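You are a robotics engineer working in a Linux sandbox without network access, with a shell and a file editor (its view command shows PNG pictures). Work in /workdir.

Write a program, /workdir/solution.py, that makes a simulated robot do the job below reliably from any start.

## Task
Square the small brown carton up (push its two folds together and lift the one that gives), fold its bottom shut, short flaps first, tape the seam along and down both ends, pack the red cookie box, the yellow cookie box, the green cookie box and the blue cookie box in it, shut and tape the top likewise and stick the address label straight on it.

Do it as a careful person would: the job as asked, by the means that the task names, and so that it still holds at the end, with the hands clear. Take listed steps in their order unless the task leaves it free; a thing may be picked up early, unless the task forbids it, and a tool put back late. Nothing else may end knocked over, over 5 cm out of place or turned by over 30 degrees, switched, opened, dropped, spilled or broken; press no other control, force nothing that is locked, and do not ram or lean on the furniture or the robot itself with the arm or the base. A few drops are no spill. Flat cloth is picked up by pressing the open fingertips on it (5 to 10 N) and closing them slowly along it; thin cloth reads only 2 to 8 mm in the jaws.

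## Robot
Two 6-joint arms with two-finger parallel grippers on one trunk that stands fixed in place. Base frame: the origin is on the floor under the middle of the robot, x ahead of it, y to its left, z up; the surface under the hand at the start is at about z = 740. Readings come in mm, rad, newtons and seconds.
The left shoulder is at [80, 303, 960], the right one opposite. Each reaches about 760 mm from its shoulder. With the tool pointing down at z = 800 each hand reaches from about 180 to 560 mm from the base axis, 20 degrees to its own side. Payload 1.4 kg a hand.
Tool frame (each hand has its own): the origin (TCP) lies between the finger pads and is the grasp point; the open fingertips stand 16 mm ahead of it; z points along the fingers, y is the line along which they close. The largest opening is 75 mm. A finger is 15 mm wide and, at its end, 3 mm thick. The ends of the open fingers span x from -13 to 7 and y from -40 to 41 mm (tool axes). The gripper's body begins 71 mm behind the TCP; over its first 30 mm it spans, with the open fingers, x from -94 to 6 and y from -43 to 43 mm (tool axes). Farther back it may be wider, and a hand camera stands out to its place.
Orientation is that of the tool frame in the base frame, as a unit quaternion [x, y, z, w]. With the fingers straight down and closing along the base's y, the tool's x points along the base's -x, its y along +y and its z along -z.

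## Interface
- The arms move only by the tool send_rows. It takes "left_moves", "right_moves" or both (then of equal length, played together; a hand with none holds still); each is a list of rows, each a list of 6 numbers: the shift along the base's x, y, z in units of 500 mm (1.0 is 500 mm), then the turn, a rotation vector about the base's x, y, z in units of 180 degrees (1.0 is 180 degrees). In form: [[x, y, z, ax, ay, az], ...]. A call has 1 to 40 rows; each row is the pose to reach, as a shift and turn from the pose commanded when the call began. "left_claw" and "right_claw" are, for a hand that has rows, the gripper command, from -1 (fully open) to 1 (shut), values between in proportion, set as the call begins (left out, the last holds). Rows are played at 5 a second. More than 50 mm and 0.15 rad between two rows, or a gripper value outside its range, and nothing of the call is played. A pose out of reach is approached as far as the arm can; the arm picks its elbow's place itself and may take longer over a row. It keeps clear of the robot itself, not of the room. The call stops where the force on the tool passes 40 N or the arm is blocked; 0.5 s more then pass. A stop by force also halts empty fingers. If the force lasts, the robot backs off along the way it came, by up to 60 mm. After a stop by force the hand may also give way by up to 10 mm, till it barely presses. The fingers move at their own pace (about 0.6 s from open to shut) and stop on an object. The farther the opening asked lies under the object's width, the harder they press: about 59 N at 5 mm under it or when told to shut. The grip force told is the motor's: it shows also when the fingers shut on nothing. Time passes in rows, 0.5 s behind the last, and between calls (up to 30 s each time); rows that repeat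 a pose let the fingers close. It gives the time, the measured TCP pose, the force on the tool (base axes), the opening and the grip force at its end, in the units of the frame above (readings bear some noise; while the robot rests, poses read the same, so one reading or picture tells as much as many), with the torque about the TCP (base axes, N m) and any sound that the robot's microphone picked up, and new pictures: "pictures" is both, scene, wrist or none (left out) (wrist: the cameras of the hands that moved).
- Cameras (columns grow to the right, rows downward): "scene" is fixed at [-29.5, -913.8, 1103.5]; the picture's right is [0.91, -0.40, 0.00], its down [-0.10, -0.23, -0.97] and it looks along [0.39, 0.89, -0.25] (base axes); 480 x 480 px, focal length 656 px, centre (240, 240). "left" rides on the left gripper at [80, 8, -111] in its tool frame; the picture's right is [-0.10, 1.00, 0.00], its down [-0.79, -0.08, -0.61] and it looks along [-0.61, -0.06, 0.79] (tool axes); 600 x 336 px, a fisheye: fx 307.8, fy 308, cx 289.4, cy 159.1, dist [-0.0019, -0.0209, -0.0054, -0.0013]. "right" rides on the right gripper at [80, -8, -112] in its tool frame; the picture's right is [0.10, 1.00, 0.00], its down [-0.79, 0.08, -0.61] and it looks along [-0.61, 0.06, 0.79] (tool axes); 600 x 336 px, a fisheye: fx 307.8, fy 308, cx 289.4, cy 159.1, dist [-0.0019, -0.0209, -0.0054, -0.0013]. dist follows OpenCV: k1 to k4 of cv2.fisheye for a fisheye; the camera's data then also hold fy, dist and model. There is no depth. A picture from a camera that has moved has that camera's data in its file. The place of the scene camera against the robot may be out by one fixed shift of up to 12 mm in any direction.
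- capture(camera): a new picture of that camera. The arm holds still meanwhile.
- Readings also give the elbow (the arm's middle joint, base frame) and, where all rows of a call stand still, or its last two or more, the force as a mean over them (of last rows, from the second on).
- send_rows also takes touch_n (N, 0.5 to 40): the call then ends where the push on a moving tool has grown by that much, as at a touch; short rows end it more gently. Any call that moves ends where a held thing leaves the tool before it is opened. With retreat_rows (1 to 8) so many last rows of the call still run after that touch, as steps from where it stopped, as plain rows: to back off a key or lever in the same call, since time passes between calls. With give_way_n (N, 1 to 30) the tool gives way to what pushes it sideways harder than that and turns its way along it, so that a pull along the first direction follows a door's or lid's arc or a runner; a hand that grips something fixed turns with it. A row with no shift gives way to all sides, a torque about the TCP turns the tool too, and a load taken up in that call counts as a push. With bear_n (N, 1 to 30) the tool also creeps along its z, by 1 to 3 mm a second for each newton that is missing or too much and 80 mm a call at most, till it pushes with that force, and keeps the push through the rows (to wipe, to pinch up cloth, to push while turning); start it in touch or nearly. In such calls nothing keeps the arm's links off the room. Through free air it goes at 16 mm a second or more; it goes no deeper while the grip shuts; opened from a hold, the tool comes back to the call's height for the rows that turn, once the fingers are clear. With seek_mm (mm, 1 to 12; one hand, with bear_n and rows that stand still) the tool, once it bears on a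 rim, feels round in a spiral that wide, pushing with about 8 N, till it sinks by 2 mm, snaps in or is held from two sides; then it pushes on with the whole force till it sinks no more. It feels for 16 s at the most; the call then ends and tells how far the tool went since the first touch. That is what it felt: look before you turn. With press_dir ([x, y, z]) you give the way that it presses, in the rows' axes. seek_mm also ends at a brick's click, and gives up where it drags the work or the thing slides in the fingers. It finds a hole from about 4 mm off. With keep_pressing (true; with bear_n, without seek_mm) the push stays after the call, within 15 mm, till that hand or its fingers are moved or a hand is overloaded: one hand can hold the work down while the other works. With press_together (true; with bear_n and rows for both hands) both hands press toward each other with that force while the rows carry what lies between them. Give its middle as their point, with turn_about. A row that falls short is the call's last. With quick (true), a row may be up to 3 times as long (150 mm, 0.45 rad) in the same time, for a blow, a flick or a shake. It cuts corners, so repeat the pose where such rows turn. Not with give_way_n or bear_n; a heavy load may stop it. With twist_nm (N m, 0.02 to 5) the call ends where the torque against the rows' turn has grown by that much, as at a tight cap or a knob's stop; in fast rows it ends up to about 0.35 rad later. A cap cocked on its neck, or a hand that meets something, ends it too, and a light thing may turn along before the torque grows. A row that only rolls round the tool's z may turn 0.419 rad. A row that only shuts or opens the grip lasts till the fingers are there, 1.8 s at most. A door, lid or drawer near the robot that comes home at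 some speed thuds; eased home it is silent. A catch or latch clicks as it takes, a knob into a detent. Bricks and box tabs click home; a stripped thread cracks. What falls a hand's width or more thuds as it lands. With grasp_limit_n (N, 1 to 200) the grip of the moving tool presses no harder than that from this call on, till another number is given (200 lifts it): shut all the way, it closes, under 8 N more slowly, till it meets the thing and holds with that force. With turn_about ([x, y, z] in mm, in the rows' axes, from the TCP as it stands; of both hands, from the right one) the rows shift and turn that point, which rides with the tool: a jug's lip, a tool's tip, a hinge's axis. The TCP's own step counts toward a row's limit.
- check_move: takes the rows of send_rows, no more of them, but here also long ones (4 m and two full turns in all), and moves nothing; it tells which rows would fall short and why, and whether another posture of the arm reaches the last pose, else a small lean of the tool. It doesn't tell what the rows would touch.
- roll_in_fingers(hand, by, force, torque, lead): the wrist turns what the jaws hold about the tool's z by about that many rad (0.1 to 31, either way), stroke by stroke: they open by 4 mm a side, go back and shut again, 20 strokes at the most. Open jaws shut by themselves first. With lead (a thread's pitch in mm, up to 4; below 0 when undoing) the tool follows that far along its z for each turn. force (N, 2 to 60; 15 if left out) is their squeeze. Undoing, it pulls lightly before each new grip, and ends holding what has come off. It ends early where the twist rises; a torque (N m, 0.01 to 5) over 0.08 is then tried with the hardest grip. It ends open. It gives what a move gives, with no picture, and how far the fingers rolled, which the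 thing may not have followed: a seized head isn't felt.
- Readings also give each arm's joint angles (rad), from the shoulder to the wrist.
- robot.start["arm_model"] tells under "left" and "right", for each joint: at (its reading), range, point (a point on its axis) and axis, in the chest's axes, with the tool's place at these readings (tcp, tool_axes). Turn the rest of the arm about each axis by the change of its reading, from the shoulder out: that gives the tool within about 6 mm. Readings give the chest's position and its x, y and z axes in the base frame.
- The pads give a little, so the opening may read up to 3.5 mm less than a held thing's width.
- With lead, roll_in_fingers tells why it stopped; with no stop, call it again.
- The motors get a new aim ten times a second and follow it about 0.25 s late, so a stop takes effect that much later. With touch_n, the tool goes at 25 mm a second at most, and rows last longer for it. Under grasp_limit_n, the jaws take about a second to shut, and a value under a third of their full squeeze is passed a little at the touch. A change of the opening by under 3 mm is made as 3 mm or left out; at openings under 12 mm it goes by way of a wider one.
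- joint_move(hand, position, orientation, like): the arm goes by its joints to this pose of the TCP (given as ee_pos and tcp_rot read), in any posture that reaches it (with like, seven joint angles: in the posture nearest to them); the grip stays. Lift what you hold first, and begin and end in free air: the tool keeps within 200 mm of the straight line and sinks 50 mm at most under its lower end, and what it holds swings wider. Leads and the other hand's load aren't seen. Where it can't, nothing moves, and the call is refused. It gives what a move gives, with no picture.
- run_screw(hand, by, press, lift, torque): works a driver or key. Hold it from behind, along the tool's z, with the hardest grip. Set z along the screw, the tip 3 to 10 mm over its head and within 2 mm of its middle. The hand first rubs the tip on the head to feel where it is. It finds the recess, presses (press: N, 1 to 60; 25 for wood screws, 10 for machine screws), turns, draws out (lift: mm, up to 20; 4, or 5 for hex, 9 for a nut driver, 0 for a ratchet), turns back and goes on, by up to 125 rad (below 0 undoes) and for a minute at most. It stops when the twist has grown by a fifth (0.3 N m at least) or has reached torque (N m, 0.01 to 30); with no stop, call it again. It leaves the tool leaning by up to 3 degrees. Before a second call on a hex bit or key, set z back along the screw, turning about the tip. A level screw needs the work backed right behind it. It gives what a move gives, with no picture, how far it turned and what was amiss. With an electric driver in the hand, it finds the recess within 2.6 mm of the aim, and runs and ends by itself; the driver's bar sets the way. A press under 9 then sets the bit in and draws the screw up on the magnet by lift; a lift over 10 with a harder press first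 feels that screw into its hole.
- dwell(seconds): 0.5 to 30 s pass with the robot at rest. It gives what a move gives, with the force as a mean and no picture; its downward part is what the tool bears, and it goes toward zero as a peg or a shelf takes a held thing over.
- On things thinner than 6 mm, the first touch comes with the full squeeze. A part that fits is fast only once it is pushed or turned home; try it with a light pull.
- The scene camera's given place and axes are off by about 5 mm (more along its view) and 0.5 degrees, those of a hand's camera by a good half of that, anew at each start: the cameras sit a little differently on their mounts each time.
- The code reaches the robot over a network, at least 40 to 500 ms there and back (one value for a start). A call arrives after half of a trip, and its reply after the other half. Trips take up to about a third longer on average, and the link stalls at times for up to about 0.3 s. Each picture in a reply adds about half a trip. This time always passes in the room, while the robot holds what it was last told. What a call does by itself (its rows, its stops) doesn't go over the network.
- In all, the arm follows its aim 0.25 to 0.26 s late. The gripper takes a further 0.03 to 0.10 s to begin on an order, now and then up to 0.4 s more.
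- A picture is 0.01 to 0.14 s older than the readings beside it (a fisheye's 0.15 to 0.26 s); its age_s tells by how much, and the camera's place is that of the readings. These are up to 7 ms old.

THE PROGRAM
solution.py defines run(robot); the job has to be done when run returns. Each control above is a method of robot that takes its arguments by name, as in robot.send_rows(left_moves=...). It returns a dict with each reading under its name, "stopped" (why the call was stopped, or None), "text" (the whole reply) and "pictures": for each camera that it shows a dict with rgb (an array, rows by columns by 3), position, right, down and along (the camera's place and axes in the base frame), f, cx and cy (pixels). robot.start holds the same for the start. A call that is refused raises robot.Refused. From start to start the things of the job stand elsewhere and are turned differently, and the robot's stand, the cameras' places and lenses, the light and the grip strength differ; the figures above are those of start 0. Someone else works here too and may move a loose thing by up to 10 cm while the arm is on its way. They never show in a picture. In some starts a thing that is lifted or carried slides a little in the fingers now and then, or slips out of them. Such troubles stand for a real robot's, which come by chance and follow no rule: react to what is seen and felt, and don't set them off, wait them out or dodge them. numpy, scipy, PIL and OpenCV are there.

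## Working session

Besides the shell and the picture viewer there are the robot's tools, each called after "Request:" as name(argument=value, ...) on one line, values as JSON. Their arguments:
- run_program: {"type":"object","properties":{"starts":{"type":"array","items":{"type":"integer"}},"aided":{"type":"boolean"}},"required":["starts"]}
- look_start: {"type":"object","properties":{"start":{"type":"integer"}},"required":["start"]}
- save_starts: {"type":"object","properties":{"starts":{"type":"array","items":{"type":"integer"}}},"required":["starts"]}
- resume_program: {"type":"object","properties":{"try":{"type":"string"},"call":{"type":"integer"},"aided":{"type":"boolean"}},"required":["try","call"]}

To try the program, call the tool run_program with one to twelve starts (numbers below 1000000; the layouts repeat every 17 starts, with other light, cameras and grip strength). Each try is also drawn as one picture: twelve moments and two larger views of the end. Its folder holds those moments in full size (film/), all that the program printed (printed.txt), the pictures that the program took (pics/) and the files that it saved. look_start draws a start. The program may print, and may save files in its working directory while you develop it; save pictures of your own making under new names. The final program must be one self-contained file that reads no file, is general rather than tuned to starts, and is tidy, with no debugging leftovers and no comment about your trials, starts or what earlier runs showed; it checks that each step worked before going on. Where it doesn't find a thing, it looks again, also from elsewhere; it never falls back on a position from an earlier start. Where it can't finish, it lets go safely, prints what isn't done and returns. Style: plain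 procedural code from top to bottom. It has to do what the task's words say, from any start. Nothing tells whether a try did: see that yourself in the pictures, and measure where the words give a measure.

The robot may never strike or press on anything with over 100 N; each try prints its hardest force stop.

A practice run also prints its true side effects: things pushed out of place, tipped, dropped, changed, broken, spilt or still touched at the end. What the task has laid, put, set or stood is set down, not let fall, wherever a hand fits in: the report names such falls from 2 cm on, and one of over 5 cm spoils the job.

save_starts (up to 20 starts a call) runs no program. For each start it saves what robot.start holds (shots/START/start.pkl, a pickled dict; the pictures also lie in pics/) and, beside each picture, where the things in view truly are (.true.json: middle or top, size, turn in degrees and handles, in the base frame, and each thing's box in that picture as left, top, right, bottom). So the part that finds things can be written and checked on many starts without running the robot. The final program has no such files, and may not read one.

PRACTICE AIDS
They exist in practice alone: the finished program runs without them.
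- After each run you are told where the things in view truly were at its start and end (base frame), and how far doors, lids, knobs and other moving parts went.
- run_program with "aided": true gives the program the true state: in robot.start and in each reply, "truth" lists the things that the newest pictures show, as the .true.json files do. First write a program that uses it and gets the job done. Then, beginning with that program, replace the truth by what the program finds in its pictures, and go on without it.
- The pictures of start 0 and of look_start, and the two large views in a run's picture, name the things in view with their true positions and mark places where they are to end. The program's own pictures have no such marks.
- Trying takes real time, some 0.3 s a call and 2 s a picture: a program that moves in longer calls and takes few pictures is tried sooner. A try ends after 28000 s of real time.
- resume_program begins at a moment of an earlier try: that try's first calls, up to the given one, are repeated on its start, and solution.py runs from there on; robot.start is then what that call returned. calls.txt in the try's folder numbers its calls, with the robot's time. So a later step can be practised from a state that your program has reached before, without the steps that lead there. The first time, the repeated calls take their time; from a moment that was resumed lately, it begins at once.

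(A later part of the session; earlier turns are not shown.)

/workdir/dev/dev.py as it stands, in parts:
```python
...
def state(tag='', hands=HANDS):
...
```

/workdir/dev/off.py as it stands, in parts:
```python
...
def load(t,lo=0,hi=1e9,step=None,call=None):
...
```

```bash
cd /workdir; grep -E "blue|green|draw|carry|==|FAIL" runs/139_start59/log.txt | cut -c1-190; tail -7 runs/139_start63/log.txt | cut -c1-150; cat m/g_open.py
```

```text
#0 == 0 finding the things t 0 cpu 0
#64 green [651.2 314. 48.2] 0.70 miss [-1.8 0. -0.8]
#64 blue [598.7 200.1 94.2] 0.72 miss [-1.3 -0.9 -0.8]
#64 == 1 laying the carton straight t 129 cpu 25
#99 == 2 squaring the carton up t 239 cpu 27
#156 draw blue [598.7 200.1 94.2] left [17.5 -30.3 0. ] [5.2 55.9 69. 37.8 88.5 87.1]
#161 drawn [616. 304. 759.] y-149.0 t0
#164 blue [619.5 305.2 29.9] 0.83 miss [3.5 1.2 -1.1]
#164 FAIL the blue is out of reach ['square_up', 'lay_flat_straight', 'make_room', 'rearrange', 'draw_cookie', 'draw']
#557 carton [413.2 -25.5 -90.2 0.3] 0.98 miss [2.2 -2.5 -0.2]
#557 pressed [5.3 1.3 1.5] 0.62 [384. -21. 843.] y1.0 t0 (array([411., -23., 791.]), np.float64(-90.0))
#558 == 15 putting the tape gun back t 1167 cpu 57
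#561 gun [430.2 -272.4 76.9] 0.97 miss [-1.8 -1.4 -0.1]
#563 gun [431.2 -274.2 77. ] 0.89 miss [-0.8 -3.2 0. ]
#568 dragged gun [539.6 -241.9 15.2] [530. -242. 769.] y16.0 t0
#571 gun [532.1 -243.4 16.8] 0.98 miss [2.1 -1.4 0.8]
# ---------------------------------------------------------------- squaring the carton up

def work_x():
    """How far ahead the carton is worked on: as far as the leaflet leaves room."""
    edge = np.array([vec(125, y, TABLE) for y in range(-180, 260, 40)])
    return max([x for x in range(380, 421, 5) if box_distance(edge + X * x, SOLID['leaflet'][0]).min() > 22] + [375])


def anchor_pose(place, push=0, back=0, slant=35, height=1):
    """The left fingers on or just over the table, against the fold that stays down."""
    point = spot(place, -179 - back, 0, height)
    force = push * (heading(place[2]) - .2 * Z * (height < 2))
    return pushing('left', tip(point, ori(place[2] + 90, 8, -slant)), (point, force))


def lifter_pose(place, angle, push=0, press=0, back=0, roll=9):
    """The right fingers at the fold that gives, with the short wall raised by this angle.

    One finger rests on top, and the first roll sets how far below it the other one meets the fold.
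    """
    sin, cos = np.sin(np.radians(angle)), np.cos(np.radians(angle))
    height = 150 * sin + np.interp(angle, (10, 40), (10.4 - roll / 2, -5))
    point = spot(place, 25 + 150 * cos + max(-1, (3 - 11 * cos) / max(sin, .3)) + back, 0, max(height, 1))
    R = ori(place[2] + 90, np.interp(angle, (5, 50), (4, 12)), np.interp(angle, (0, 14), (roll, 30)))
    return pushing('right', tip(point + 14 * R[:, 1], R), (point, -heading(place[2]) * push - Z * press))


def slide_flat(goal):
    """One stroke toward the goal, with the fingertips of both hands pressed on the flat carton."""
    start = PLACE['flat']
    turn = np.clip(wrap(goal[2] - start[2]), -50, 50)

    def point(hand, s, height):
        return spot((*(start + (goal - start) * s)[:2], turn * (s - .5)), np.interp(start[0], (260, 400), (55, -15)),
                    95 * SIDE[hand], height)

    def poses(s, height, press=0, pull=0):
        both = {}
        for hand in HANDS:
            at = point(hand, s, height)
            R = ori(turn * (s - .5), np.interp(at[0], (300, 500), (-5, 35)), -10 * SIDE[hand])
            both[hand] = pushing(hand, tip(at, R), (at, pull * unit(point(hand, s + .01, height) - at) - press * Z))
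        return both

    for hand in HANDS:
        travel(hand, poses(0, 45)[hand], jaw=0)
    move(poses(0, 12, 6), pace=7, hold=1)
    move(*[poses(s, 12, 6, 3) for s in np.linspace(0, 1, 6)], step=12, turn=4, hold=2)
    state('slid')  #D
    move(poses(1, 12, 4), poses(1, 70))
    put('flat', (*goal[:2], start[2] + turn))


def opening_place():
    """A place for the flat carton at which the right hand is clear of the tape gun."""
    places = [vec(work_x(), y, -90) for y in range(0, 121, 10)]
    ignore = COOKIES + ('flat', 'table', 'arm')
    return next((place for place in places if fits('right', [lifter_pose(place, 0, back=25)], 28, ignore, 6)), places[-1])


def lay_flat_straight():
    """Clear the cookie boxes away and slide the flat carton to where both hands get at its folds."""
    goal = opening_place()
    make_room([block((410, 0, 0), (0, 0, 0), (280, 520, 100)), block(goal, (0, 0, 0), (360, 260, 100)),
               block(goal, (-220, 15, 0), (100, 130, 100))])
    for _ in range(8):
        place = sight('flat', PLACE['flat'][2] + np.arange(-60, 61, 4))
        if length((place - goal)[:2] * (1.5, 1)) < 18 and abs(wrap(place[2] - goal[2])) < 6:
            return
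        slide_flat(goal)
    raise RuntimeError('the flat carton could not be laid straight')


def lying_carton(x):
    """Boxes of the open tube; x is the place of the flat carton and the angle of its short walls."""
    lean = heading(x[2]) * np.cos(np.radians(x[3])) + Z * np.sin(np.radians(x[3]))
    ends = [(spot(x, u, 0, 3) + 75 * lean, rz(x[2]) @ ry(-x[3]), vec(75, 122, 1.5)) for u in (-176.5, 26.5)]
    return ends + [(spot(x, -75, 0, z) + up * lean, rz(x[2]), vec(100, 125, 1.5)) for z, up in ((1.5, 0), (4.5, 150))]


def crack_open(slant, roll, most):
    """Push the folds together and lift the one that gives; where the carton stays shut, lay it down again."""
    place = PLACE['flat']

    def poses(angle, push=0, press=0, back=0):
        return {'left': anchor_pose(place, push, back, slant), 'right': lifter_pose(place, angle, push, press, back, roll)}

    for hand, width in zip(HANDS, (0, 28)):
        travel(hand, above(poses(0, back=13)[hand], 35), jaw=width)
    move(poses(0, back=13), poses(0, 0, 1.5, 13), poses(0, 3, 1.5), poses(0, 7, 1.5), step=6, hold=1)
    for angle, push, press in ((4, 7, 0), (4, 11, 0), (5, 15, 0), (7, most, 0), (14, 13, 1), (22, 9, 1.5), (35, 7, 2), (48, 5, 2.5)):
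        move(poses(angle, push, press), step=6, hold=1)
        state((angle, push))  #D
    lag = [where(hand)[0] - aim(hand)[0] for hand in HANDS]
    log('crack', (lag[1] - lag[0]) @ heading(place[2]))  #D
    if -20 < (lag[1] - lag[0]) @ heading(place[2]) < 11:
        return True
    move(poses(25, 5), poses(1, 2), poses(1, back=13), step=10)
    move({hand: above(aim(hand), 60) for hand in HANDS})
    return False


def bend_past_square():
    """Swing the opened carton on beyond square and let it spring back; True if it stays a tube."""
    start, end = PLACE['flat'], vec(work_x(), -20, -90)
    for share, height, angle, push, press in ((0, 3, 65, 4, 3), (.1, 6, 80, 3, 3), (1, 7, 85, 2.5, 3), (1, 7, 96, 2.5, 8)):
        place = start + (end - start) * share
        move({'left': anchor_pose(place, push + share, height=height), 'right': lifter_pose(place, angle, push, press)}, step=10, hold=1)
        state(angle)  #D
    go('left', above(anchor_pose(place, back=50), 70), above(anchor_pose(place, back=90), 170))
    go('right', *[lifter_pose(place, angle, 1, press) for angle, press in ((108, 7), (120, 6), (130, 6), (139, 6))], step=10, hold=14)
    state(139)  #D
    go('right', *[lifter_pose(place, angle) for angle in (135, 120, 105, 92)], above(lifter_pose(place, 88, back=40), 30), step=10)
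    state('off')  #D
    SOLID['flat'] = lying_carton((*place, 85))
    views = look_from('right', spot(place, -60, -60, 80), vec(-190, -150, 230))
    x, share = max((fit(views, 'brown', lying_carton, (*spot(place, -slid)[:2], place[2], angle), vec(10, 10, 5, 10), lambda x: around('flat'))
                    for slid in (0, 20, 40) for angle in (84, 72)), key=lambda found: found[1])
    log('tube', x, share, miss('flat', x))  #D
    if share < .6 or x[3] < 65:
        return False
    PLACE['flat'], SOLID['flat'], CARTON['angle'] = x[:3], lying_carton(x), x[3]
    return True


def square_up():
    for style in ((35, 9, 18), (38, 12, 21), (35, 6, 21), (35, 30, 25), (42, 9, 25), (42, 30, 28)):
        lay_flat_straight()
        if crack_open(*style) and bend_past_square():
            return
    raise RuntimeError('the flat carton did not open')


def stand_on_its_top():
    """Take the tube by its upper bottom flap, swing it upright in the air and set it down bottom up."""
    place, angle = PLACE['flat'], np.radians(CARTON['angle'])
    start = spot(place, 150 * np.cos(angle) - 45, -98, 5 + 150 * np.sin(angle))
    tipped = start + heading(place[2] + 90) * 70 + Z * 85
    CARTON.update(rim=175, folds=[0, 0, 0, 0])
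    goal = vec(388, -15, -90)
    end = hinge_of(goal, FAR, -30)

    def pose(point, lean=57, share=0):
        return pinch('right', point + (end - tipped) * (share, share, 0), (place[2] + 90) * (1 - share), lean, 38, 0)

    travel('right', behind(pose(start + 4 * Z), 58), jaw=70)
    go('right', pose(start + 4 * Z), step=15, hold=1)
    go('right', pose(start + 20 * Z + 8 * X), pose(tipped), jaw=13, step=15)
    if not .4 < grip('right', 0) < 10:
        raise RuntimeError('the fingers missed the flap')
    state('pinched')  #D
    del SOLID['flat']
    go('right', *[pose(tipped + Z * up, lean, share) for up, lean, share in ((30, 57, 0), (55, 38, .3), (50, 20, .7), (18, 4, 1))],
       step=20, turn=5, hold=1)
    state('turned')  #D
    go('right', pinch('right', end, 0, 0, 38, 44), step=8, hold=1)
    state('down')  #D
    shift('right', Z * (where('right')[0] - aim('right')[0] - 6))
    set_carton(goal)
```

```bash
cd /workdir; tools/l 139_start59 100 164 | cut -c1-175
```

```text
#102 flat [425.3 41.2 -87.5] 0.98 miss [32.1 -57.4 176.5]
#106 (4, 7) l d[-2 -2 2] F[-3 8 4] w0 r d[-1 5 -3] F[3 -5 -1] w28 th2
#107 (4, 11) l d[-3 -3 2] F[-1 13 4] w0 r d[1 7 1] F[-1 -9 -1] w29 th5
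#108 (5, 15) l d[-3 -5 2] F[0 14 3] w0 r d[3 8 1] F[2 -13 0] w29 th7
#109 (7, 18) l d[-4 -8 2] F[0 17 5] w0 r d[3 7 3] F[3 -15 1] w29 th9
#110 (14, 13) l d[-3 -6 2] F[-1 9 2] w0 r d[-1 3 -1] F[2 -11 1] w29 th14
#111 (22, 9) l d[-3 -5 2] F[-1 7 -1] w0 r d[0 -1 -4] F[2 -7 0] w28 th19
#112 (35, 7) l d[-2 -4 2] F[-1 6 0] w0 r d[-2 -4 -2] F[2 -8 3] w28 th31
#113 (48, 5) l d[-2 -2 1] F[-1 4 1] w0 r d[-1 -8 -3] F[0 -7 4] w28 th42
#113 crack 6.1
#114 65 l d[-1 -1 0] F[-1 4 -1] w0 r d[-1 -4 5] F[0 -6 8] w28 th62
#115 80 l d[-1 5 -3] F[-1 5 -2] w0 r d[-1 2 7] F[-2 -3 5] w28 th78
#116 85 l d[0 0 -1] F[-3 4 0] w0 r d[4 10 11] F[1 -1 5] w28 th89
#117 96 l d[1 0 -1] F[-2 3 0] w0 r d[3 8 9] F[-1 -2 9] w28 th99
#119 139 l d[1 0 -1] F[0 1 -1] w0 r d[11 1 17] F[-2 -4 10] w28 th135
#120 off l d[1 0 -1] F[0 0 -1] w0 r d[-1 0 -3] F[-1 1 -1] w28 th88
#122 tube [428.5 -35.7 -88.4 86.1] 0.59 miss [-1.1 7.2 -0.4]
#125 flat [424.1 -105. -87.4] 0.64 miss [-5.5 -62. 0.6]
#129 slid l d[0 1 2] F[1 -2 6] w0 r d[-12 5 -11] F[-1 -1 0] w0 mid [436 132 746] y-93 t0 th2
#133 flat [433.6 116.6 -93.1] 0.71 miss [-2.5 -16.5 -0.1]
#137 slid l d[-3 3 0] F[-2 4 7] w0 r d[-1 -11 -1] F[0 2 7] w0 mid [431 46 746] y-92 t0 th2
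#141 flat [451.4 9.5 -84.2] 0.21 miss [20.3 -36.6 8.8]
#143 flat [428.1 41.3 -94. ] 0.58 miss [-3. -4.8 -1. ]
#147 (4, 7) l d[-11 -25 7] F[1 -1 0] w0 r d[7 36 11] F[2 1 0] w28 mid [428 41 770] y-92 t16 th16
#148 (4, 11) l d[-22 -40 9] F[-1 0 2] w0 r d[11 55 21] F[0 0 -1] w28 mid [424 26 770] y-91 t15 th16
#149 (5, 15) l d[-27 -54 15] F[0 0 1] w0 r d[15 75 35] F[0 0 0] w28 mid [422 14 772] y-91 t16 th16
#150 (7, 21) l d[-39 -74 23] F[0 1 1] w0 r d[10 97 54] F[2 -1 -1] w28 mid [418 -4 774] y-89 t17 th17
#151 (14, 13) l d[-22 -48 12] F[0 0 -2] w0 r d[2 51 27] F[2 1 -1] w28 mid [418 2 770] y-90 t7 th18
#152 (22, 9) l d[-9 -34 10] F[1 0 0] w0 r d[-2 33 13] F[1 -1 -1] w28 mid [418 6 766] y-90 t0 th18
#153 (35, 7) l d[-7 -26 7] F[1 0 -1] w0 r d[-2 26 8] F[1 1 -2] w28 mid [418 6 766] y-90 t0 th18
#154 (48, 5) l d[-4 -19 5] F[1 0 -1] w0 r d[-4 16 2] F[0 0 -1] w28 mid [418 6 766] y-90 t0 th18
#154 crack -33.2
#156 draw blue [598.7 200.1 94.2] left [17.5 -30.3 0. ] [5.2 55.9 69. 37.8 88.5 87.1]
#161 drawn [616. 304. 759.] y-149.0 t0
#164 blue [619.5 305.2 29.9] 0.83 miss [3.5 1.2 -1.1]
#164 FAIL the blue is out of reach ['square_up', 'lay_flat_straight', 'make_room', 'rearrange', 'draw_cookie', 'draw']
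```

```bash
cd /workdir; ls runs/139_start59/fit122*; grep -h " tube " runs/13[4-9]*/log.txt | awk '{print $7}' | sort | tr '\n' ' '; python3 -c "
import cv2,glob,numpy as np
f=sorted(glob.glob('runs/139_start59/fit122*')); cv2.imwrite('view/a.png',np.vstack([cv2.imread(x) for x in f[2:3]]))"; cat m/c_eye.py m/d_find.py
```

```text
runs/139_start59/fit122_15.jpg
runs/139_start59/fit122_16.jpg
runs/139_start59/fit122_17.jpg
runs/139_start59/fit122_18.jpg
runs/139_start59/fit122_19.jpg
runs/139_start59/fit122_20.jpg
0.59 0.77 0.78 0.79 0.80 0.80 0.82 0.82 0.82 0.84 0.84 0.84 0.84 0.85 0.86 0.86 0.88 0.88 0.88 0.90 0.94 0.96 ] ] # ---------------------------------------------------------------- seeing

# Hue, half its range and least saturation, in the plane of log(red / green) and log(green / blue).
TINTS = {'brown': (62, 35, .2), 'red': (0, 32, .33), 'yellow': (85, 16, .48), 'green': (135, 37, .24),
         'blue': (225, 40, .22)}


def ramp(x):
    return np.clip(.5 + x, 0, 1).astype(np.float32)


def project(view, points):
    """Pixels of points given in the camera's axes; far outside the picture for those it cannot see."""
    r = np.hypot(points[..., 0], points[..., 1]) + 1e-9
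    angle = np.arctan2(r, points[..., 2])
    bent = np.where(angle < 1.3, angle * np.polyval(np.r_[view['dist'][::-1], 1], angle ** 2), 9) / r
    return points[..., :2] * bent[..., None] * (view['f'], view['fy']) + (view['cx'] - .5, view['cy'] - .5)


def eye(view):
    """True pose of the camera that took a view."""
    p, R = pose_at(view['hand'], view['q'])
    mount = ARM[view['hand']]['mount']
    return p + R @ (view['seat'][0] + mount[:3]), R @ rotation(mount[3:]) @ view['seat'][1]


def pixels(view, points):
    p, R = eye(view)
    return project(view, (points - p) @ R)


def rays(view, at):
    """Directions in which these pixels look."""
    flat = (at + .5 - (view['cx'], view['cy'])) / (view['f'], view['fy'])
    flat = cv2.fisheye.undistortPoints(flat[None], np.eye(3), vec(*view['dist']))[0]
    return np.c_[flat, np.ones(len(flat))] @ eye(view)[1].T


def sample(plane, at):
    return map_coordinates(plane, [at[..., 1], at[..., 0]], order=1)


def develop(hand, picture):
    """A view: the picture as hue, saturation and light, with a mask of where the robot does not hide the scene."""
    q = read_joints(hand)
    p, R = frames(hand, q)[-1]
    seat = (picture['position'] - p) @ R, R.T @ axes(vec(*picture['along']), vec(*picture['right']))
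    view = dict(picture, hand=hand, q=q, seat=seat)
    rgb = cv2.GaussianBlur(picture['rgb'].astype(np.float32), (0, 0), .7)
    hidden = (cv2.blur(rgb.max(2), (5, 5)) < 14).astype(np.uint8)
    plate = np.array([(x, y, z) for x in (-75, 7) for y in (-43, 43) for z in (-70, -88)])
    for corners in (finger_points(opening(hand), 1), finger_points(opening(hand), -1), plate):
        lines = np.linspace(corners[:, None], corners[None], 5).reshape(-1, 3)
        at = project(view, (lines - seat[0]) @ seat[1])
        cv2.fillConvexPoly(hidden, cv2.convexHull(at.astype(np.int32)), 1)
    p, R = eye(view)
    for ball in np.concatenate(body(OTHER[hand], read_joints(OTHER[hand])) + (carried(where(hand), ARM[hand]['load']),)):
        centre = (ball[:3] - p) @ R
        cv2.circle(hidden, project(view, centre).astype(int).tolist(), int(view['f'] * (ball[3] + 6) / length(centre)), 1, -1)
    view['open'] = 1 - cv2.dilate(hidden, np.ones((15, 15), np.uint8)).astype(np.float32)
    tint = -np.diff(np.log(rgb + 4), axis=2)
    dull = (length(tint) < .35) & (view['open'] > 0)
    light = np.log(rgb.mean(2) + 4)
    cast, level = (.7 * np.median(tint[dull], 0), np.percentile(light[dull], 60)) if dull.sum() > 3000 else (0, 4.8)
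    return dict(view, hue=yaw_of((tint - cast).T).T, saturation=length(tint - cast), light=light - level)


def colour_share(view, colour):
    """How much each pixel has this colour, from 0 to 1."""
    if colour == 'grey':
        return ramp((.22 - view['saturation']) / .2)
    if colour == 'pale':
        return ramp((view['light'] + .2) / .5)
    middle, width, least = TINTS[colour]
    return ramp((width - np.abs(wrap(view['hue'] - middle))) / 6) * ramp((view['saturation'] - least) / .2)


def look(hand):
    NOW['view'] = develop(hand, ask('capture', camera=hand)['pictures'][hand])
    return NOW['view']


def viewpoints(hand, target, wish, spread, room=30):
    """Joint angles, well clear of everything, that put the camera near the point wish with the target in sight."""
    dice = np.random.default_rng(0)
    found = []
    for at in wish + dice.normal(0, spread, (500, 3)) * dice.uniform(.2, 1, (500, 1)):
        ray = ry(-dice.uniform(18, 27)) @ rx(dice.uniform(-18, 18))
        R = axes(target - at, dice.normal(size=3)) @ ray.T
        q = joints(hand, (at - R @ vec(80, 0, -112), R))
        if np.minimum(q - LOW, HIGH - q).min() > .1:
            found.append(np.r_[q, length(at - wish)])
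    found = np.array(found).reshape(-1, 7)
    found = found[clearance(hand, found[:, :6], 75) > room]
    return found[:, :6], found[:, 6]


def look_from(hand, target, offset, spread=60, earlier=()):
    """Views of the target from about this offset, crosswise to the earlier ones: one, or none if the arm cannot get there."""
    qs, miss = viewpoints(hand, target, target + offset, spread)
    alike = sum(np.abs(pose_at(hand, qs)[1][..., 1] @ eye(view)[1][:, 0]) for view in earlier)
    cost = miss + 25 * length(qs - read_joints(hand)) + 160 * alike
    for q in qs[np.argsort(cost)[:3]]:
        if route(hand, joints(hand, aim(hand)), q, 75, 12):
            travel(hand, pose_at(hand, q), jaw=None if ARM[hand]['holds'] else 75, hold=1)
            return [look(hand)]
    return []


def first_hit(origin, points, boxes):
    """For the rays from origin through the points: the first box met (-1 for none), and how far along (1 = the point)."""
    reach = np.full((len(boxes) + 1, len(points)), 1e9)
    for k, (centre, R, half) in enumerate(boxes):
        start, step = (origin - centre) @ R, (points - origin) @ R + 1e-9
        a, b = (-half - start) / step, (half - start) / step
        near, far = np.minimum(a, b).max(1), np.maximum(a, b).min(1)
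        reach[k + 1] = np.where((near < far) & (near > 0), near, np.inf)
    return reach.argmin(0) - 1, reach.min(0)


def edge_marks(boxes):
    """Points every 7 mm along the edges of boxes: box number, place in the box and the edge's axis."""
    marks = []
    for k, (_, _, half) in enumerate(boxes):
        for axis in np.flatnonzero(half > 8):
            for s in np.linspace(-1, 1, int(half[axis] / 3.5) + 2)[1:-1]:
                marks += [(k, *np.roll((s, a, b), axis), axis) for a in (-1, 1) for b in (-1, 1)]
    return np.array(marks)


def mark_points(boxes, marks):
    centre, R, half = (np.array(part)[marks[:, 0].astype(int)] for part in zip(*boxes))
    along = R[np.arange(len(R)), :, marks[:, 4].astype(int)]
    return centre + np.einsum('nij,nj->ni', R, marks[:, 1:4] * half), along


def find_outline(view, colour, boxes, others, marks, search):
    """Pair the marks on the boxes' outline with the nearby edge of that colour in the view.

    Gives the marks that found an edge, its pixels, its normals, and how many marks were in sight.
    """
    p, _ = eye(view)
    points, along = mark_points(boxes, marks)
    aside = unit(np.cross(along, points - p)) * .4
    hits = [first_hit(p, points + s * aside, boxes + others)[0] for s in (1, -1)]
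    plus, minus = [(hit >= 0) & (hit < len(boxes)) for hit in hits]
    at = pixels(view, points)
    keep = (plus != minus) & (sample(view['open'], at) > .99)
    marks, points, along, aside, at = (v[keep] for v in (marks, points, along, aside * np.where(plus, -1, 1)[:, None], at))
    normal = unit(pixels(view, points + along) - at) @ [[0, 1], [-1, 0]]
    normal *= np.sign(((pixels(view, points + aside) - at) * normal).sum(1))[:, None]
    steps = np.arange(-search - 3, search + 3.1, .5)
    line = at[:, None] + normal[:, None] * steps[:, None]
    share, seen = sample(colour_share(view, colour), line), sample(view['open'], line) > .99
    drop = (share[:, :-12] + share[:, 3:-9] - share[:, 9:-3] - share[:, 12:]) / 2 * seen[:, :-12] * seen[:, 12:]
    steps = steps[6:-6]
    best = (drop * (1 - .3 * np.abs(steps) / search)).argmax(1)
    peak = drop[np.arange(len(drop)), best]
    weight = np.maximum(drop - .6 * peak[:, None], 0) * (np.abs(steps - steps[best, None]) < 3) + 1e-9
    edge = at + normal * (weight @ steps / weight.sum(1))[:, None]
    good = peak > .5
    return marks[good], edge[good], normal[good], len(good)


def fit(views, colour, shape, start, spread, cover, searches=(22, 12, 6, 4)):
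    """Fit the numbers x of shape(x), a list of boxes, to the outline of a colour in the views.

    cover(x) lists the boxes that may hide them. Gives x and the share of the outline in sight
    that was found where it should be.
    """
    x = start = vec(*start)
    marks = edge_marks(shape(x))
    for search in searches:
        boxes = shape(x)
        found = [find_outline(view, colour, boxes, cover(x), marks, search) for view in views]

        def misses(x):
            boxes = shape(x)
            return np.concatenate([((pixels(view, mark_points(boxes, m)[0]) - edge) * normal).sum(1)
                                   for view, (m, edge, normal, _) in zip(views, found)])

        def cost(x):
            miss = misses(x)
            return np.r_[miss / (1 + (6 * miss / search) ** 2) ** .35, 4 * (x - start) / spread]

        x = least_squares(cost, x, x_scale=spread, max_nfev=6).x
    show_fit(views, shape(x), found)  #D
    return x, (np.abs(misses(x)) < search / 2).sum() / max(sum(f[3] for f in found), 20)


def locate(views, pattern, centre, radius, yaws):
    """Best place for a pattern, and its score from -1 to 1.

    Each part of the pattern is (colour, height, weight, along, across, length, width): a patch that has
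    the colour or, with a negative weight, lacks it.
    """
    cell = 4
    half = int(max(np.hypot(abs(u) + a / 2, abs(n) + b / 2) for *_, u, n, a, b in pattern) / cell) + 2
    steps = np.arange(-radius // cell - half, radius // cell + half + 1) * cell
    grid = np.stack(np.meshgrid(centre[0] + steps, centre[1] + steps, [TABLE], indexing='ij'), -1)[:, :, 0]
    sums = {part[:2]: 0 for part in pattern}
    for view in views:
        ray = eye(view)[0] - grid
        nearness = (300 ** 2 * ray[..., 2] / length(ray) ** 3).astype(np.float32) ** 2
        at = {height: pixels(view, grid + Z * height).astype(np.float32) for height in {part[1] for part in pattern}}
        for colour, height in sums:
            share, seen = (cv2.remap(plane, at[height], None, cv2.INTER_LINEAR) for plane in (colour_share(view, colour), view['open']))
            sums[colour, height] += np.array([(2 * share - 1) * seen, seen]) * nearness
    votes = {key: total / (weight + .003) for key, (total, weight) in sums.items()}
    best = (None, -2)
    for yaw in yaws:
        kernels = {key: np.zeros((2 * half + 1,) * 2, np.float32) for key in votes}
        for colour, height, weight, u, n, a, b in pattern:
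            patch = np.stack(np.mgrid[u - a / 2 + 1:u + a / 2:2, n - b / 2 + 1:n + b / 2:2], -1).reshape(-1, 2)
            index = np.round(patch @ rz(yaw)[:2, :2].T / cell).astype(int) + half
            np.add.at(kernels[colour, height], tuple(index.T), weight / len(patch))
        score = sum(cv2.matchTemplate(votes[key], kernels[key], cv2.TM_CCORR) for key in votes)
        i, j = np.unravel_index(score.argmax(), score.shape)
        if score[i, j] > best[1]:
            best = vec(*grid[i + half, j + half, :2], yaw), score[i, j]
    return best[0], best[1] / sum(abs(part[2]) for part in pattern)


# ---------------------------------------------------------------- finding the things

COOKIES = ('red', 'yellow', 'green', 'blue')
SURE = .42


def flat_carton(place):
    """Boxes of the flat carton; the place is its middle, and its yaw points to the fold that gives."""
    boxes = [block(place, (u, 0, z), size) for u, z, size in (
        (-75, 1.5, (194, 250, 3)), (75, 9.7, (194, 250, 3)), (-75, 3, (200, 100, 6)), (75, 8.2, (200, 100, 6)))]
    return boxes + [(spot(place, u, 0, z), rz(place[2]) @ ry(-2), vec(72, 122, 1.5)) for u, z in ((-100, 7.1), (100, 4.1))]


def leaflet(place):
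    """The leaning leaflet with its prop; the place is its middle, and its yaw points to its back."""
    return [(spot(place, 0, 0, 133), rz(place[2]) @ ry(36), vec(6, 215, 168)), block(place, (50, 0, 65), (100, 430, 130))]


def blocks(*parts):
    return lambda place: [block(place, centre, size) for centre, size in parts]


def red_of_gun(place):
    hub = [(spot(place, 35, 8, 55), rz(place[2] + yaw), vec(36.5, 15.1, 1)) for yaw in range(0, 180, 45)]
    return hub + [block(place, (-91, -18, 29), (124, 22, 26))]


# How each thing looks: a pattern of patches to locate it, the colour and shape to fit, its other parts, its bulk.
KINDS = {
    'flat': dict(pattern=[('brown', 8, 2, 0, 0, 350, 250)] + [('brown', 8, -.2, 195 * s, 0, 30, 250) for s in (1, -1)]
                 + [('brown', 8, -.2, 0, 145 * s, 350, 30) for s in (1, -1)],
                 colour='brown', shape=flat_carton, rest=blocks(), bulk=blocks(((0, 0, 6), (350, 250, 12)))),
    'gun': dict(pattern=[('red', 35, 2, -91, -18, 120, 20), ('red', 56, 2, 35, 8, 52, 52), ('red', 35, -.3, -175, -18, 20, 20)]
                + [('brown', 56, .3, 35 + u, 8 + n, 14, 14) for u, n in ((46, 0), (-46, 0), (0, 46), (0, -46))],
                colour='red', shape=red_of_gun, rest=blocks(((28, 8, 27), (124, 90, 53))),
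                bulk=blocks(((-88, -18, 22), (132, 26, 44)), ((30, 8, 29), (122, 112, 58)), ((118, -35, 29), (72, 60, 58)))),
    'label': dict(pattern=[('pale', 75, 3, 0, 0, 112, 74), ('pale', 75, -1, 71, 0, 22, 110)]
                  + [('pale', 75, -1, 14, 49 * s, 88, 16) for s in (1, -1)] + [('grey', 75, 1, 26, 0, 116, 116)],
                  colour='pale', shape=blocks(((0, 0, 75), (114, 76, .2))), rest=blocks(),
                  bulk=blocks(((26, 0, 37), (118, 120, 75)), ((0, 0, 75), (114, 76, 2)))),
    'leaflet': dict(pattern=[('brown', z, w, u, n, 30, b) for z, u, row in ((190, 41, (155, 50, -55, -160)), (115, -13, (155, 50, -55)),
                                                                          (40, -68, (102, -104)))
                             for middle in row for w, n, b in ((1, middle, 50), (-.4, middle - 55, 16), (-.4, middle + 55, 16))],
                    bulk=leaflet),
    **{name: dict(pattern=[('grey', 38, 1.5, 0, 0, 44, 26)] + [(name, 38, 1, u, n, 10, 14) for u in (-28, 28) for n in (-18, 18)]
                  + [('brown', 38, .4, 39 * s, 0, 4, 48) for s in (1, -1)]
                  + [(name, 38, -.4, 0, 34 * s, 60, 8) for s in (1, -1)],
                  colour=name, shape=blocks(((0, 0, 19), (70, 54, 38))),
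                  rest=blocks(((38.6, 0, 19), (7, 54, 38)), ((-38.6, 0, 19), (7, 54, 38))),
                  bulk=blocks(((0, 0, 19), (84, 54, 38)))) for name in COOKIES},
}


def put(name, place):
    PLACE[name] = vec(place[0], place[1], wrap(place[2]))
    SOLID[name] = KINDS[name]['bulk'](place)


def around(name):
    """Boxes of all other things."""
    return [box for other in set(SOLID) - {name, 'table', 'unknown', 'wall'} for box in SOLID[other]]


def confirm(name, views, place, sure=SURE):
    """Fit a thing to the views from about this place and note where it is; False if it does not show."""
    kind = {'spread': (10, 10, 10), 'searches': (22, 12, 6, 4), **KINDS[name]}
    share = 1
    if 'shape' in kind:
        place, share = fit(views, kind['colour'], kind['shape'], np.r_[place, 0][:len(kind['spread'])], vec(*kind['spread']),
                           lambda x: kind['rest'](x) + around(name), kind['searches'])
    log(name, place, share, miss(name, place))  #D
    if share > sure:
        put(name, place)
    return share > sure


def find(name, views, centre, radius, yaws=range(0, 360, 5)):
    place, score = locate(views, KINDS[name]['pattern'], centre, radius, yaws)
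    if score < .45 - .25 * (name == 'carton'): log('weak', name, place, score)  #D
    return score > KINDS[name].get('least', .2) and confirm(name, views, place)


def calibrate(views, place):
    """Find the joint offsets and camera mounts with which all views agree on the flat carton."""
    def shape(x):
        for hand, part in zip(HANDS, x[3:].reshape(2, -1)):
            q = solve(hand, vec(350, 300 * SIDE[hand], 850), DOWN)
            base = frames(hand, q)[-1][0] - frames(hand, q + part[:6])[-1][0] + part[12:]
            ARM[hand].update(offset=part[:6].copy(), mount=part[6:12].copy(), base=base)
        return flat_carton(x)

    per_arm = np.r_[np.radians([.7, .7, .7, 2.5, 2.5, 2.5]), 2, 2, 2, np.radians([.3, .3, .3]), 2.5, 2.5, 2.5]
    x, share = fit(views, 'brown', shape, np.r_[place, np.zeros(30)], np.r_[30, 30, 8, per_arm, per_arm],
                   lambda x: SOLID['trunk'], (45, 25, 12, 6, 4))
    shape(x)
    for hand in HANDS:
        ARM[hand]['aim'] = where(hand) + (0,)
    return x[:3], share


def right_way_round(views, place):
    """The flat carton's place or its half turn, whichever has the dark slots between the upper flaps."""
    def slot_light(place):
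        points = np.array([[spot(place, u, s * n, 10) for u in range(-33, -16, 2)] for s in (1, -1) for n in range(58, 118, 6)])
        lines = np.concatenate([sample(view['light'], at)[sample(view['open'], at).min(1) > .99]
                                for view in views for at in [pixels(view, points)]])
        return (lines.min(1) - lines.max(1)).sum() / (len(lines) + 1)

    return min((place, place + (0, 0, 180)), key=slot_light)


def sweep(hand):
    """Views of this hand's side of the table from high up."""
    views = []
    for swing, reach, yaw in ((25, 270, 95), (25, 270, 25), (-5, 260, -5), (-5, 400, -5), (-35, 400, -35), (-45, 280, -45)):
        travel(hand, (shoulder(hand) + heading(SIDE[hand] * swing) * reach + Z * 5, ori(SIDE[hand] * yaw)), jaw=75, hold=1)
        views.append(look(hand))
    return views


def table_views(hands):
    views = []
    for hand in hands:
        for other in set(hands) - {hand}:
            make_way(other)
        for x, y in ((300, 430), (520, 350), (520, 80), (330, 120)):
            views += look_from(hand, vec(x, y * SIDE[hand], TABLE), vec(-100, 0, 330))
    return views


def near_views(target, hands, fewest):
    """Yields a growing list of views that the nearest of these hands takes of a point."""
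    hand, *others = sorted(hands, key=lambda hand: length(target - shoulder(hand)))
    for other in others:
        make_way(other)
    views = []
    for turn in (0, 60, -60):
        views += look_from(hand, target, heading(yaw_of(shoulder(hand) - target) + turn) * 130 + Z * 300, earlier=views)
        if views and (len(views) >= fewest or turn < 0):
            yield views


def sight(name, yaws=range(0, 360, 5), hands=HANDS):
    """Look at a thing again with a free hand: from near by, from elsewhere and at last all over the table."""
    hands = [hand for hand in hands if not ARM[hand]['holds']]
    for lost in (False, True):
        place = locate(table_views(hands), KINDS[name]['pattern'], (400, 50), 640, yaws)[0] if lost else PLACE[name]
        target = spot(place, up=KINDS[name].get('top', 0) * .6)
        if any(find(name, views, target, 150, yaws) for views in near_views(target, hands, KINDS[name].get('views', 1))):
            return PLACE[name]
    raise RuntimeError(f'the {name} was not found')


def survey():
    """Look the table over, calibrate both arms on the flat carton and note where everything lies."""
    SOLID['unknown'] = [block((0, 0, 0), (0, 0, 45), (3000, 3000, 90))]
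    SOLID['unknown'] += [leaflet((*heading(yaw)[:2] * 620, yaw))[0] for yaw in (-20, 15, 50)]
    SOLID['wall'] = [block((0, 0, 0), (0, 800 * s, 500), (3000, 400, 1000)) for s in (1, -1)]
    views = []
    for hand in reversed(HANDS):
        make_way(OTHER[hand])
        views += sweep(hand)
    place, score = locate(views, KINDS['flat']['pattern'], (400, 100), 320, range(0, 180, 4))
    if score < .3:
        raise RuntimeError('the flat carton was not found')
    middle = spot(place)
    for hand in HANDS:
        qs = np.concatenate([viewpoints(hand, middle, middle + heading(yaw) * 150 + Z * 290, 70)[0] for yaw in range(0, 360, 72)])
        chosen = [read_joints(hand)]
        for _ in range(9):
            chosen.append(qs[length((qs[:, None] - chosen) * (1, 1, 1, 1, 1, .5)).min(1).argmax()])
        for q in sorted(chosen[1:], key=lambda q: q[5]):
            if route(hand, joints(hand, aim(hand)), q, 75, 20):
                travel(hand, pose_at(hand, q), hold=1)
                views.append(look(hand))
        make_way(hand)
    place, share = calibrate(views, right_way_round(views, calibrate(views, place)[0]))
    log('cal', place, share, miss('flat', place))  #D
    for h in HANDS: log(h, np.degrees(ARM[h]['offset']), ARM[h]['base'], ARM[h]['mount'][:3], np.degrees(ARM[h]['mount'][3:]))  #D
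    put('flat', place)
    for name in ('leaflet', 'gun', 'label') + COOKIES:
        PLACE[name] = place
        yaws = PLACE['leaflet'][2] + np.arange(-85, 86, 5) if name == 'label' else range(0, 360, 5)
        if not find(name, views, (400, 50), 640, yaws):
            sight(name, yaws)
    del SOLID['unknown']
    mark_table()


def mark_table():
    """Note the part of the table that may be used: it runs along the leaflet and reaches as far as the things lie."""
    boxes = [box for name in PLACE for box in SOLID[name]]
    near, right, _ = ((mark_points(boxes, edge_marks(boxes))[0] - spot(PLACE['leaflet'])) @ rz(PLACE['leaflet'][2])).min(0)
    ROOM['top'] = block(PLACE['leaflet'], (near / 2, right + 520, 0), (-near, 1040, 2000))
    GUN['home'] = PLACE['gun']


def on_table(place):
    return -box_distance(spot(place), ROOM['top'])
```

View /workdir/view/a.png

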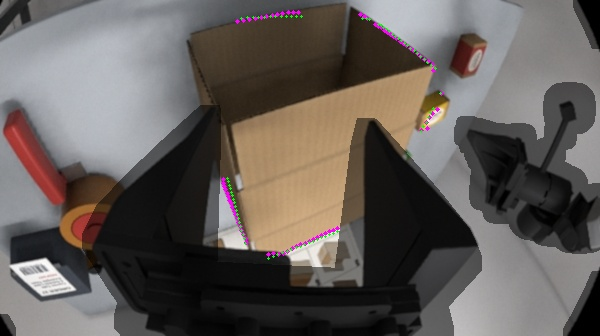

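```bash
cd /workdir; cat > /tmp/a.py <<'E'
exec(open('/workdir/dev/off.py').read())
import pickle
sv,views,st=pickle.load(open('/workdir/runs/139_start59/state.pkl','rb'))
for n,h,p,now,T in views:
    if n>60: print(n,h,T['blue']['centre'],T['blue']['yaw'],T['green']['centre'])
E
tools/o; cat m/j_pack.py m/k_label.py m/e_pose.py
```

```text
61 right [600.0, 201.0, 759.0] -85.0 [653.0, 314.0, 759.0]
63 right [600.0, 201.0, 759.0] -85.0 [653.0, 314.0, 759.0]
67 left [600.0, 201.0, 759.0] -85.0 [653.0, 314.0, 759.0]
75 left [600.0, 201.0, 759.0] -85.0 [653.0, 314.0, 759.0]
83 left [596.0, 243.0, 759.0] -106.0 [653.0, 314.0, 759.0]
91 left [592.0, 248.0, 759.0] -112.0 [653.0, 314.0, 759.0]
99 left [592.0, 248.0, 759.0] -112.0 [653.0, 314.0, 759.0]
102 left [592.0, 248.0, 759.0] -112.0 [653.0, 314.0, 759.0]
122 right [592.0, 248.0, 759.0] -112.0 [653.0, 314.0, 759.0]
125 left [592.0, 248.0, 759.0] -112.0 [653.0, 314.0, 759.0]
133 left [616.0, 304.0, 759.0] -149.0 [695.0, 337.0, 759.0]
141 left [616.0, 304.0, 759.0] -149.0 [695.0, 337.0, 759.0]
143 left [616.0, 304.0, 759.0] -149.0 [695.0, 337.0, 759.0]
164 left [616.0, 304.0, 759.0] -149.0 [695.0, 337.0, 759.0]
# ---------------------------------------------------------------- turning the carton over and packing it

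# Fingertips along, across and above the carton's middle, and the hand's roll, on the way down to a near or far corner.
WAYS_IN = {NEAR: ((28, 0, 219, 14), (42, -11, 140, 2), (50, -18, 90, 0), (52, -21, 60, 0), (53, -22, 32, 0)),
           FAR: ((28, 8, 219, 14), (42, 24, 140, 15), (50, 35, 90, 17), (52, 40, 62, 17), (53, 41, 42, 17))}
TURNING_PLACE = vec(425, 0, -90)
PACKING_PLACE = vec(362, 88, -124)


def squeezing(place, height, turn, half, force=0):
    """Both hands' shut fingers nearly level against the end walls, rolled by turn."""
    poses = {}
    for hand in HANDS:
        inward = heading(place[2]) * SIDE[hand]
        z = unit(inward + .22 * heading(place[2] + 90) - .19 * Z)
        point = spot(place, up=height) - inward * half
        R = rotation(-SIDE[hand] * z * np.radians(turn)) @ axes(z, -Z)
        poses[hand] = pushing(hand, tip(point, R), (point, force * inward))
    return poses


def turn_over():
    """Squeeze the carton between both hands, roll it over in the air and stand it on its taped bottom."""
    place, end = sight_carton('right'), TURNING_PLACE
    for hand, pose in squeezing(place, 105, 105, 135).items():
        travel(hand, pose, jaw=0)
    move(squeezing(place, 105, 105, 108), step=6, hold=1)
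    move(squeezing(place, 105, 105, 105, 8), step=1, hold=3)
    state('squeezed')  #D
    move(squeezing(end, 163, 105, 105, 8), step=12, hold=1)
    state('lifted')  #D
    if length(behind(where('left'), -16)[0] - behind(where('right'), -16)[0]) < 190:
        raise RuntimeError('the carton slid from between the hands')
    move(*[squeezing(end, 163, turn, 105, 8) for turn in range(75, -76, -30)], step=12, turn=5, hold=1)
    state('rolled')  #D
    move(squeezing(end, 70, -75, 105, 8), step=8, hold=2)
    state('down')  #D
    move(squeezing(end, 70, -75, 108), squeezing(end, 88, -75, 124), step=4)
    CARTON.update(rim=101, folds=[0, 0, 0, 0])
    set_carton(end)
    for hand in HANDS:
        make_way(hand)


def packing_poses(end, row):
    """The way down into the corner between two walls; the camera passes over the flap at that end."""
    place = felt_place('right')
    return [tip(spot(place, along if end == RIGHT else -along, across, up), rz(place[2]) @ rx(roll) @ ori(180 - end, PACK_PITCH))
            for along, across, up, roll in WAYS_IN[row]]


def put_in(name, end, row):
    """Take a cookie box, lower it into a corner of the carton and let go; False if it got lost on the way."""
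    if not take_cookie('left', name, next(packing_grips(name, PLACE[name], 4)), packing_poses(end, row)[0]):
        return False
    poses = packing_poses(end, row)
    with suppress(Slipped):
        go('left', *poses[1:], step=14, turn=4, hold=2)
    log(name, truth(name)); state('in')  #D
    grip('left', 61)
    drop_load('left')
    go('left', *[pose for pose in poses[:0:-1] if pose[0][2] > aim('left')[0][2]], poses[0], step=14, turn=4, hold=1)
    PLACE[name], score = locate([look('left')], [(name, 44, 1, 0, 0, 10, 24)], spot(PLACE['carton']), 72, range(0, 180, 20))
    log(name, truth(name), score); state('out')  #D
    if score < .5:
        sight(name)
    return name not in SOLID


def pack():
    """Draw the carton to where the left hand reaches both its ends, and put the cookie boxes in."""
    corners = [(LEFT, NEAR), (LEFT, FAR), (RIGHT, NEAR), (RIGHT, FAR)]
    for _ in range(20):
        name = max((name for name in COOKIES if name in SOLID), key=lambda name: packable(name, PLACE[name], 4))
        if not ARM['right']['holds']:
            make_way('left')
            sight_carton('right')
            hold_flap('right', FAR, 50)
            drag_carton('right', PACKING_PLACE)
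            sight_carton('left')
        elif not packable(name, PLACE[name], 4):
            rearrange(name, lambda place, margin: packable(name, place, 4 + margin / 4))
        elif put_in(name, *corners[0]):
            del corners[0]
            if not corners:
                return
    raise RuntimeError(f'the {name} cookie box could not be packed')


# ---------------------------------------------------------------- the label

def label_pose(hand, point, yaw, slope, seat=(0, 0, 0)):
    """Pose that pinches the label's free end at this point; the label runs on toward the yaw and slopes down.

    seat is how the label is shifted and turned in the fingers.
    """
    R = rz(yaw) @ ry(slope)
    return tip(point - R @ vec(*seat[:2], 0), R @ rz(-seat[2]) @ axes(X, -SIDE[hand] * Y))


def peel_label():
    """Pinch the label's free end and peel it off the feeder; gives the hand that did."""
    def pose(hand):
        return label_pose(hand, spot(PLACE['label'], -42, 0, 75), PLACE['label'][2], 40)

    for _ in range(4):
        place = sight('label', PLACE['label'][2] + np.arange(-60, 61, 4))
        hand = max(HANDS, key=lambda hand: slack(hand, pose(hand)))
        make_way(OTHER[hand])
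        travel(hand, above(behind(pose(hand), 40), 30), jaw=44, hold=1)
        if confirm('label', [look(hand)], place):
            go(hand, behind(pose(hand), 30), pose(hand), step=15, hold=2)
            grip(hand, 16)
            grip(hand, 0)
            go(hand, above(pose(hand), 75), step=8)
            go(hand, above(pose(hand), 130))
            ARM[hand]['load'] = np.array([(x, -12 * SIDE[hand], z, 25) for x in (-20, 20) for z in (55, 95)])
            log('peeled', truth('label'))  #D
            return hand
    raise RuntimeError('the label could not be taken')


def lay_label(hand):
    """Touch the label's hanging end down on the carton, lower the rest and draw the fingers out; False if it is not held."""
    def pose(rise, slope, up=0, back=0):
        place, arm = PLACE['carton'], 97 * heading(rise)
        point = spot(place, SIDE[hand] * (59 - arm[0] - back), -27, CARTON['rim'] + 3 + arm[1] + up)
        return label_pose(hand, point, place[2] + 90 - 90 * SIDE[hand], slope, seat)

    def hanging(x):
        p, R = behind(where(hand), -16)
        R = R @ axes(X, -SIDE[hand] * Y).T @ rz(x[2]) @ ry(x[3])
        return [(p + R @ vec(42 + x[0], x[1], 0), R, vec(57, 38, .1))]

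    seat = vec(0, 0, 0, 11)
    sight_carton(OTHER[hand])
    make_way(OTHER[hand])
    travel(hand, pose(51, 40, 30, -50), hold=1)
    drop_load(hand)
    SOLID['hanging'] = hanging(seat)
    views = look_from(OTHER[hand], hanging(seat)[0][0], vec(0, -110 * SIDE[hand], 220), 40)
    del SOLID['hanging']
    make_way(OTHER[hand])
    if views:
        seat, share = fit(views, 'grey', hanging, seat, vec(4, 4, 5, 2), lambda x: [])
        log('hangs', seat, share, truth('label'), tcarton())  #D
        if share < .25:
            return False
    go(hand, pose(51, 40, 20), *[pose(*point) for point in ((51, 40), (40, 38), (25, 35), (12, 32), (4, 30))], step=6, hold=2)
    go(hand, pose(4, 30, 7, -4), jaw=16, hold=2)
    go(hand, pose(4, 30, 7, 36), step=4)
    go(hand, pose(4, 30, 60, 50))
    log('laid', truth('label'), tcarton())  #D
    return True


def press_label(hand):
    """Press the label down spot by spot."""
    place = PLACE['carton']
    poses = []
    for along in range(-48, 49, 24):
        pose = tip(spot(place, along * -SIDE[hand], -31, CARTON['rim'] + 4), ori(place[2] + 90 - 90 * SIDE[hand], 20))
        poses += [above(pose, 20), pose] + [leaning(hand, pose, 6)] * 3 + [above(pose, 20)] * 2
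    travel(hand, poses[0], jaw=44)
    go(hand, *poses, step=12)
    place = sight_carton(hand)
    label, share = fit([NOW['view']], 'grey', blocks(((0, -31, CARTON['rim'] + 3), (114, 76, .2))), place, vec(10, 10, 6), blocks())
    log('pressed', label - place, share, truth('label'), tcarton())  #D
    make_way(hand)
    if share < .25 or abs(label[2] - place[2]) > 10:
        raise RuntimeError('the label does not lie straight on the carton')


def stick_label():
    for _ in range(3):
        with suppress(Slipped):
            hand = peel_label()
            if lay_label(hand):
                return press_label(hand)
        for hand in HANDS:
            grip(hand, 75)
            drop_load(hand)
    raise RuntimeError('the label did not come along')


# ---------------------------------------------------------------- the carton's shape, and poses of the hands

RIGHT, FAR, LEFT, NEAR = 0, 90, 180, 270
ROLLER = vec(142, -52, 0)
GUN_BALLS = np.array([(x, -18, 0, 15) for x in range(-140, -20, 22)] + [(142, -52, z, 11.5) for z in (-18, 0, 18)]
                     + [(*heading(yaw)[:2] * 34 + (35, 8), z, 22) for yaw in range(0, 360, 45) for z in (-12, 12)]
                     + [(110, -28, z, 18) for z in (-12, 12)])


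def flap_point(hinge, out, fold, radius, off):
    """A point at a radius from a flap's hinge and off its inner face."""
    return hinge + rz(out) @ ry(-fold) @ vec(off, 0, radius)


def hinge_of(place, side, along=0):
    """A point on the upper hinge of the wall that faces side degrees off the carton's long axis."""
    long_wall = side % 180 != 0
    return spot((place[0], place[1], place[2] + side), 75 if long_wall else 100, along, CARTON['rim'] - 3 * (not long_wall))


def standing_carton(place, folds=(0, 0, 0, 0), shear=0):
    """Floor, walls and upper flaps, with the flaps' folds in the order of the sides 0, 90, 180 and 270."""
    boxes = [block(place, (0, 0, 3), (200, 150, 6))] * (CARTON['rim'] < 150)
    for k, fold in enumerate(folds):
        long_wall = k % 2
        out = place[2] + 90 * k + shear * (not long_wall)
        hinge = spot(place, up=CARTON['rim'] - 3 * (not long_wall)) + heading(place[2] + 90 * k + shear * long_wall) * (100, 75)[long_wall]
        half = (75, 100)[long_wall]
        height = hinge[2] - TABLE
        boxes.append((hinge + heading(out) * 1.5 - Z * height / 2, rz(out), vec(1.5, half + 1, height / 2)))
        boxes.append((flap_point(hinge, out, fold, 37.5, 1.5), rz(out) @ ry(-fold), vec(1.5, half + 1, 37.5)))
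    return boxes


def pinch(hand, hinge, out, fold, slant, radius):
    """Pose that pinches a flap at a radius from its hinge, the fingers slanted along the flap from the hand's side."""
    R = rz(out) @ ry(-fold) @ rx(-SIDE[hand] * slant)
    return flap_point(hinge, out, fold, radius, 1.5), R @ axes(-Z, Y * SIDE[hand])


def gun_axes(way, lift):
    """Axes of the upright gun that rolls toward the yaw way, its handle leading at the angle lift."""
    return rz(way) @ ry(-lift) @ np.c_[-X, Z, Y]


def gun_pose(roller, R, push=np.zeros(3)):
    """Pose of the right hand that bears the gun with its roller here, pushing with this force."""
    origin = roller - R @ ROLLER
    pose = origin + R @ GUN['grip'][0], R @ GUN['grip'][1]
    return pushing('right', pose, (origin + R @ vec(14, -3, 0), 5 * Z), (roller, push))


def hold_gun(grip):
    GUN['grip'] = grip
    ARM['right']['load'] = np.c_[(GUN_BALLS[:, :3] - grip[0]) @ grip[1], GUN_BALLS[:, 3]]
```

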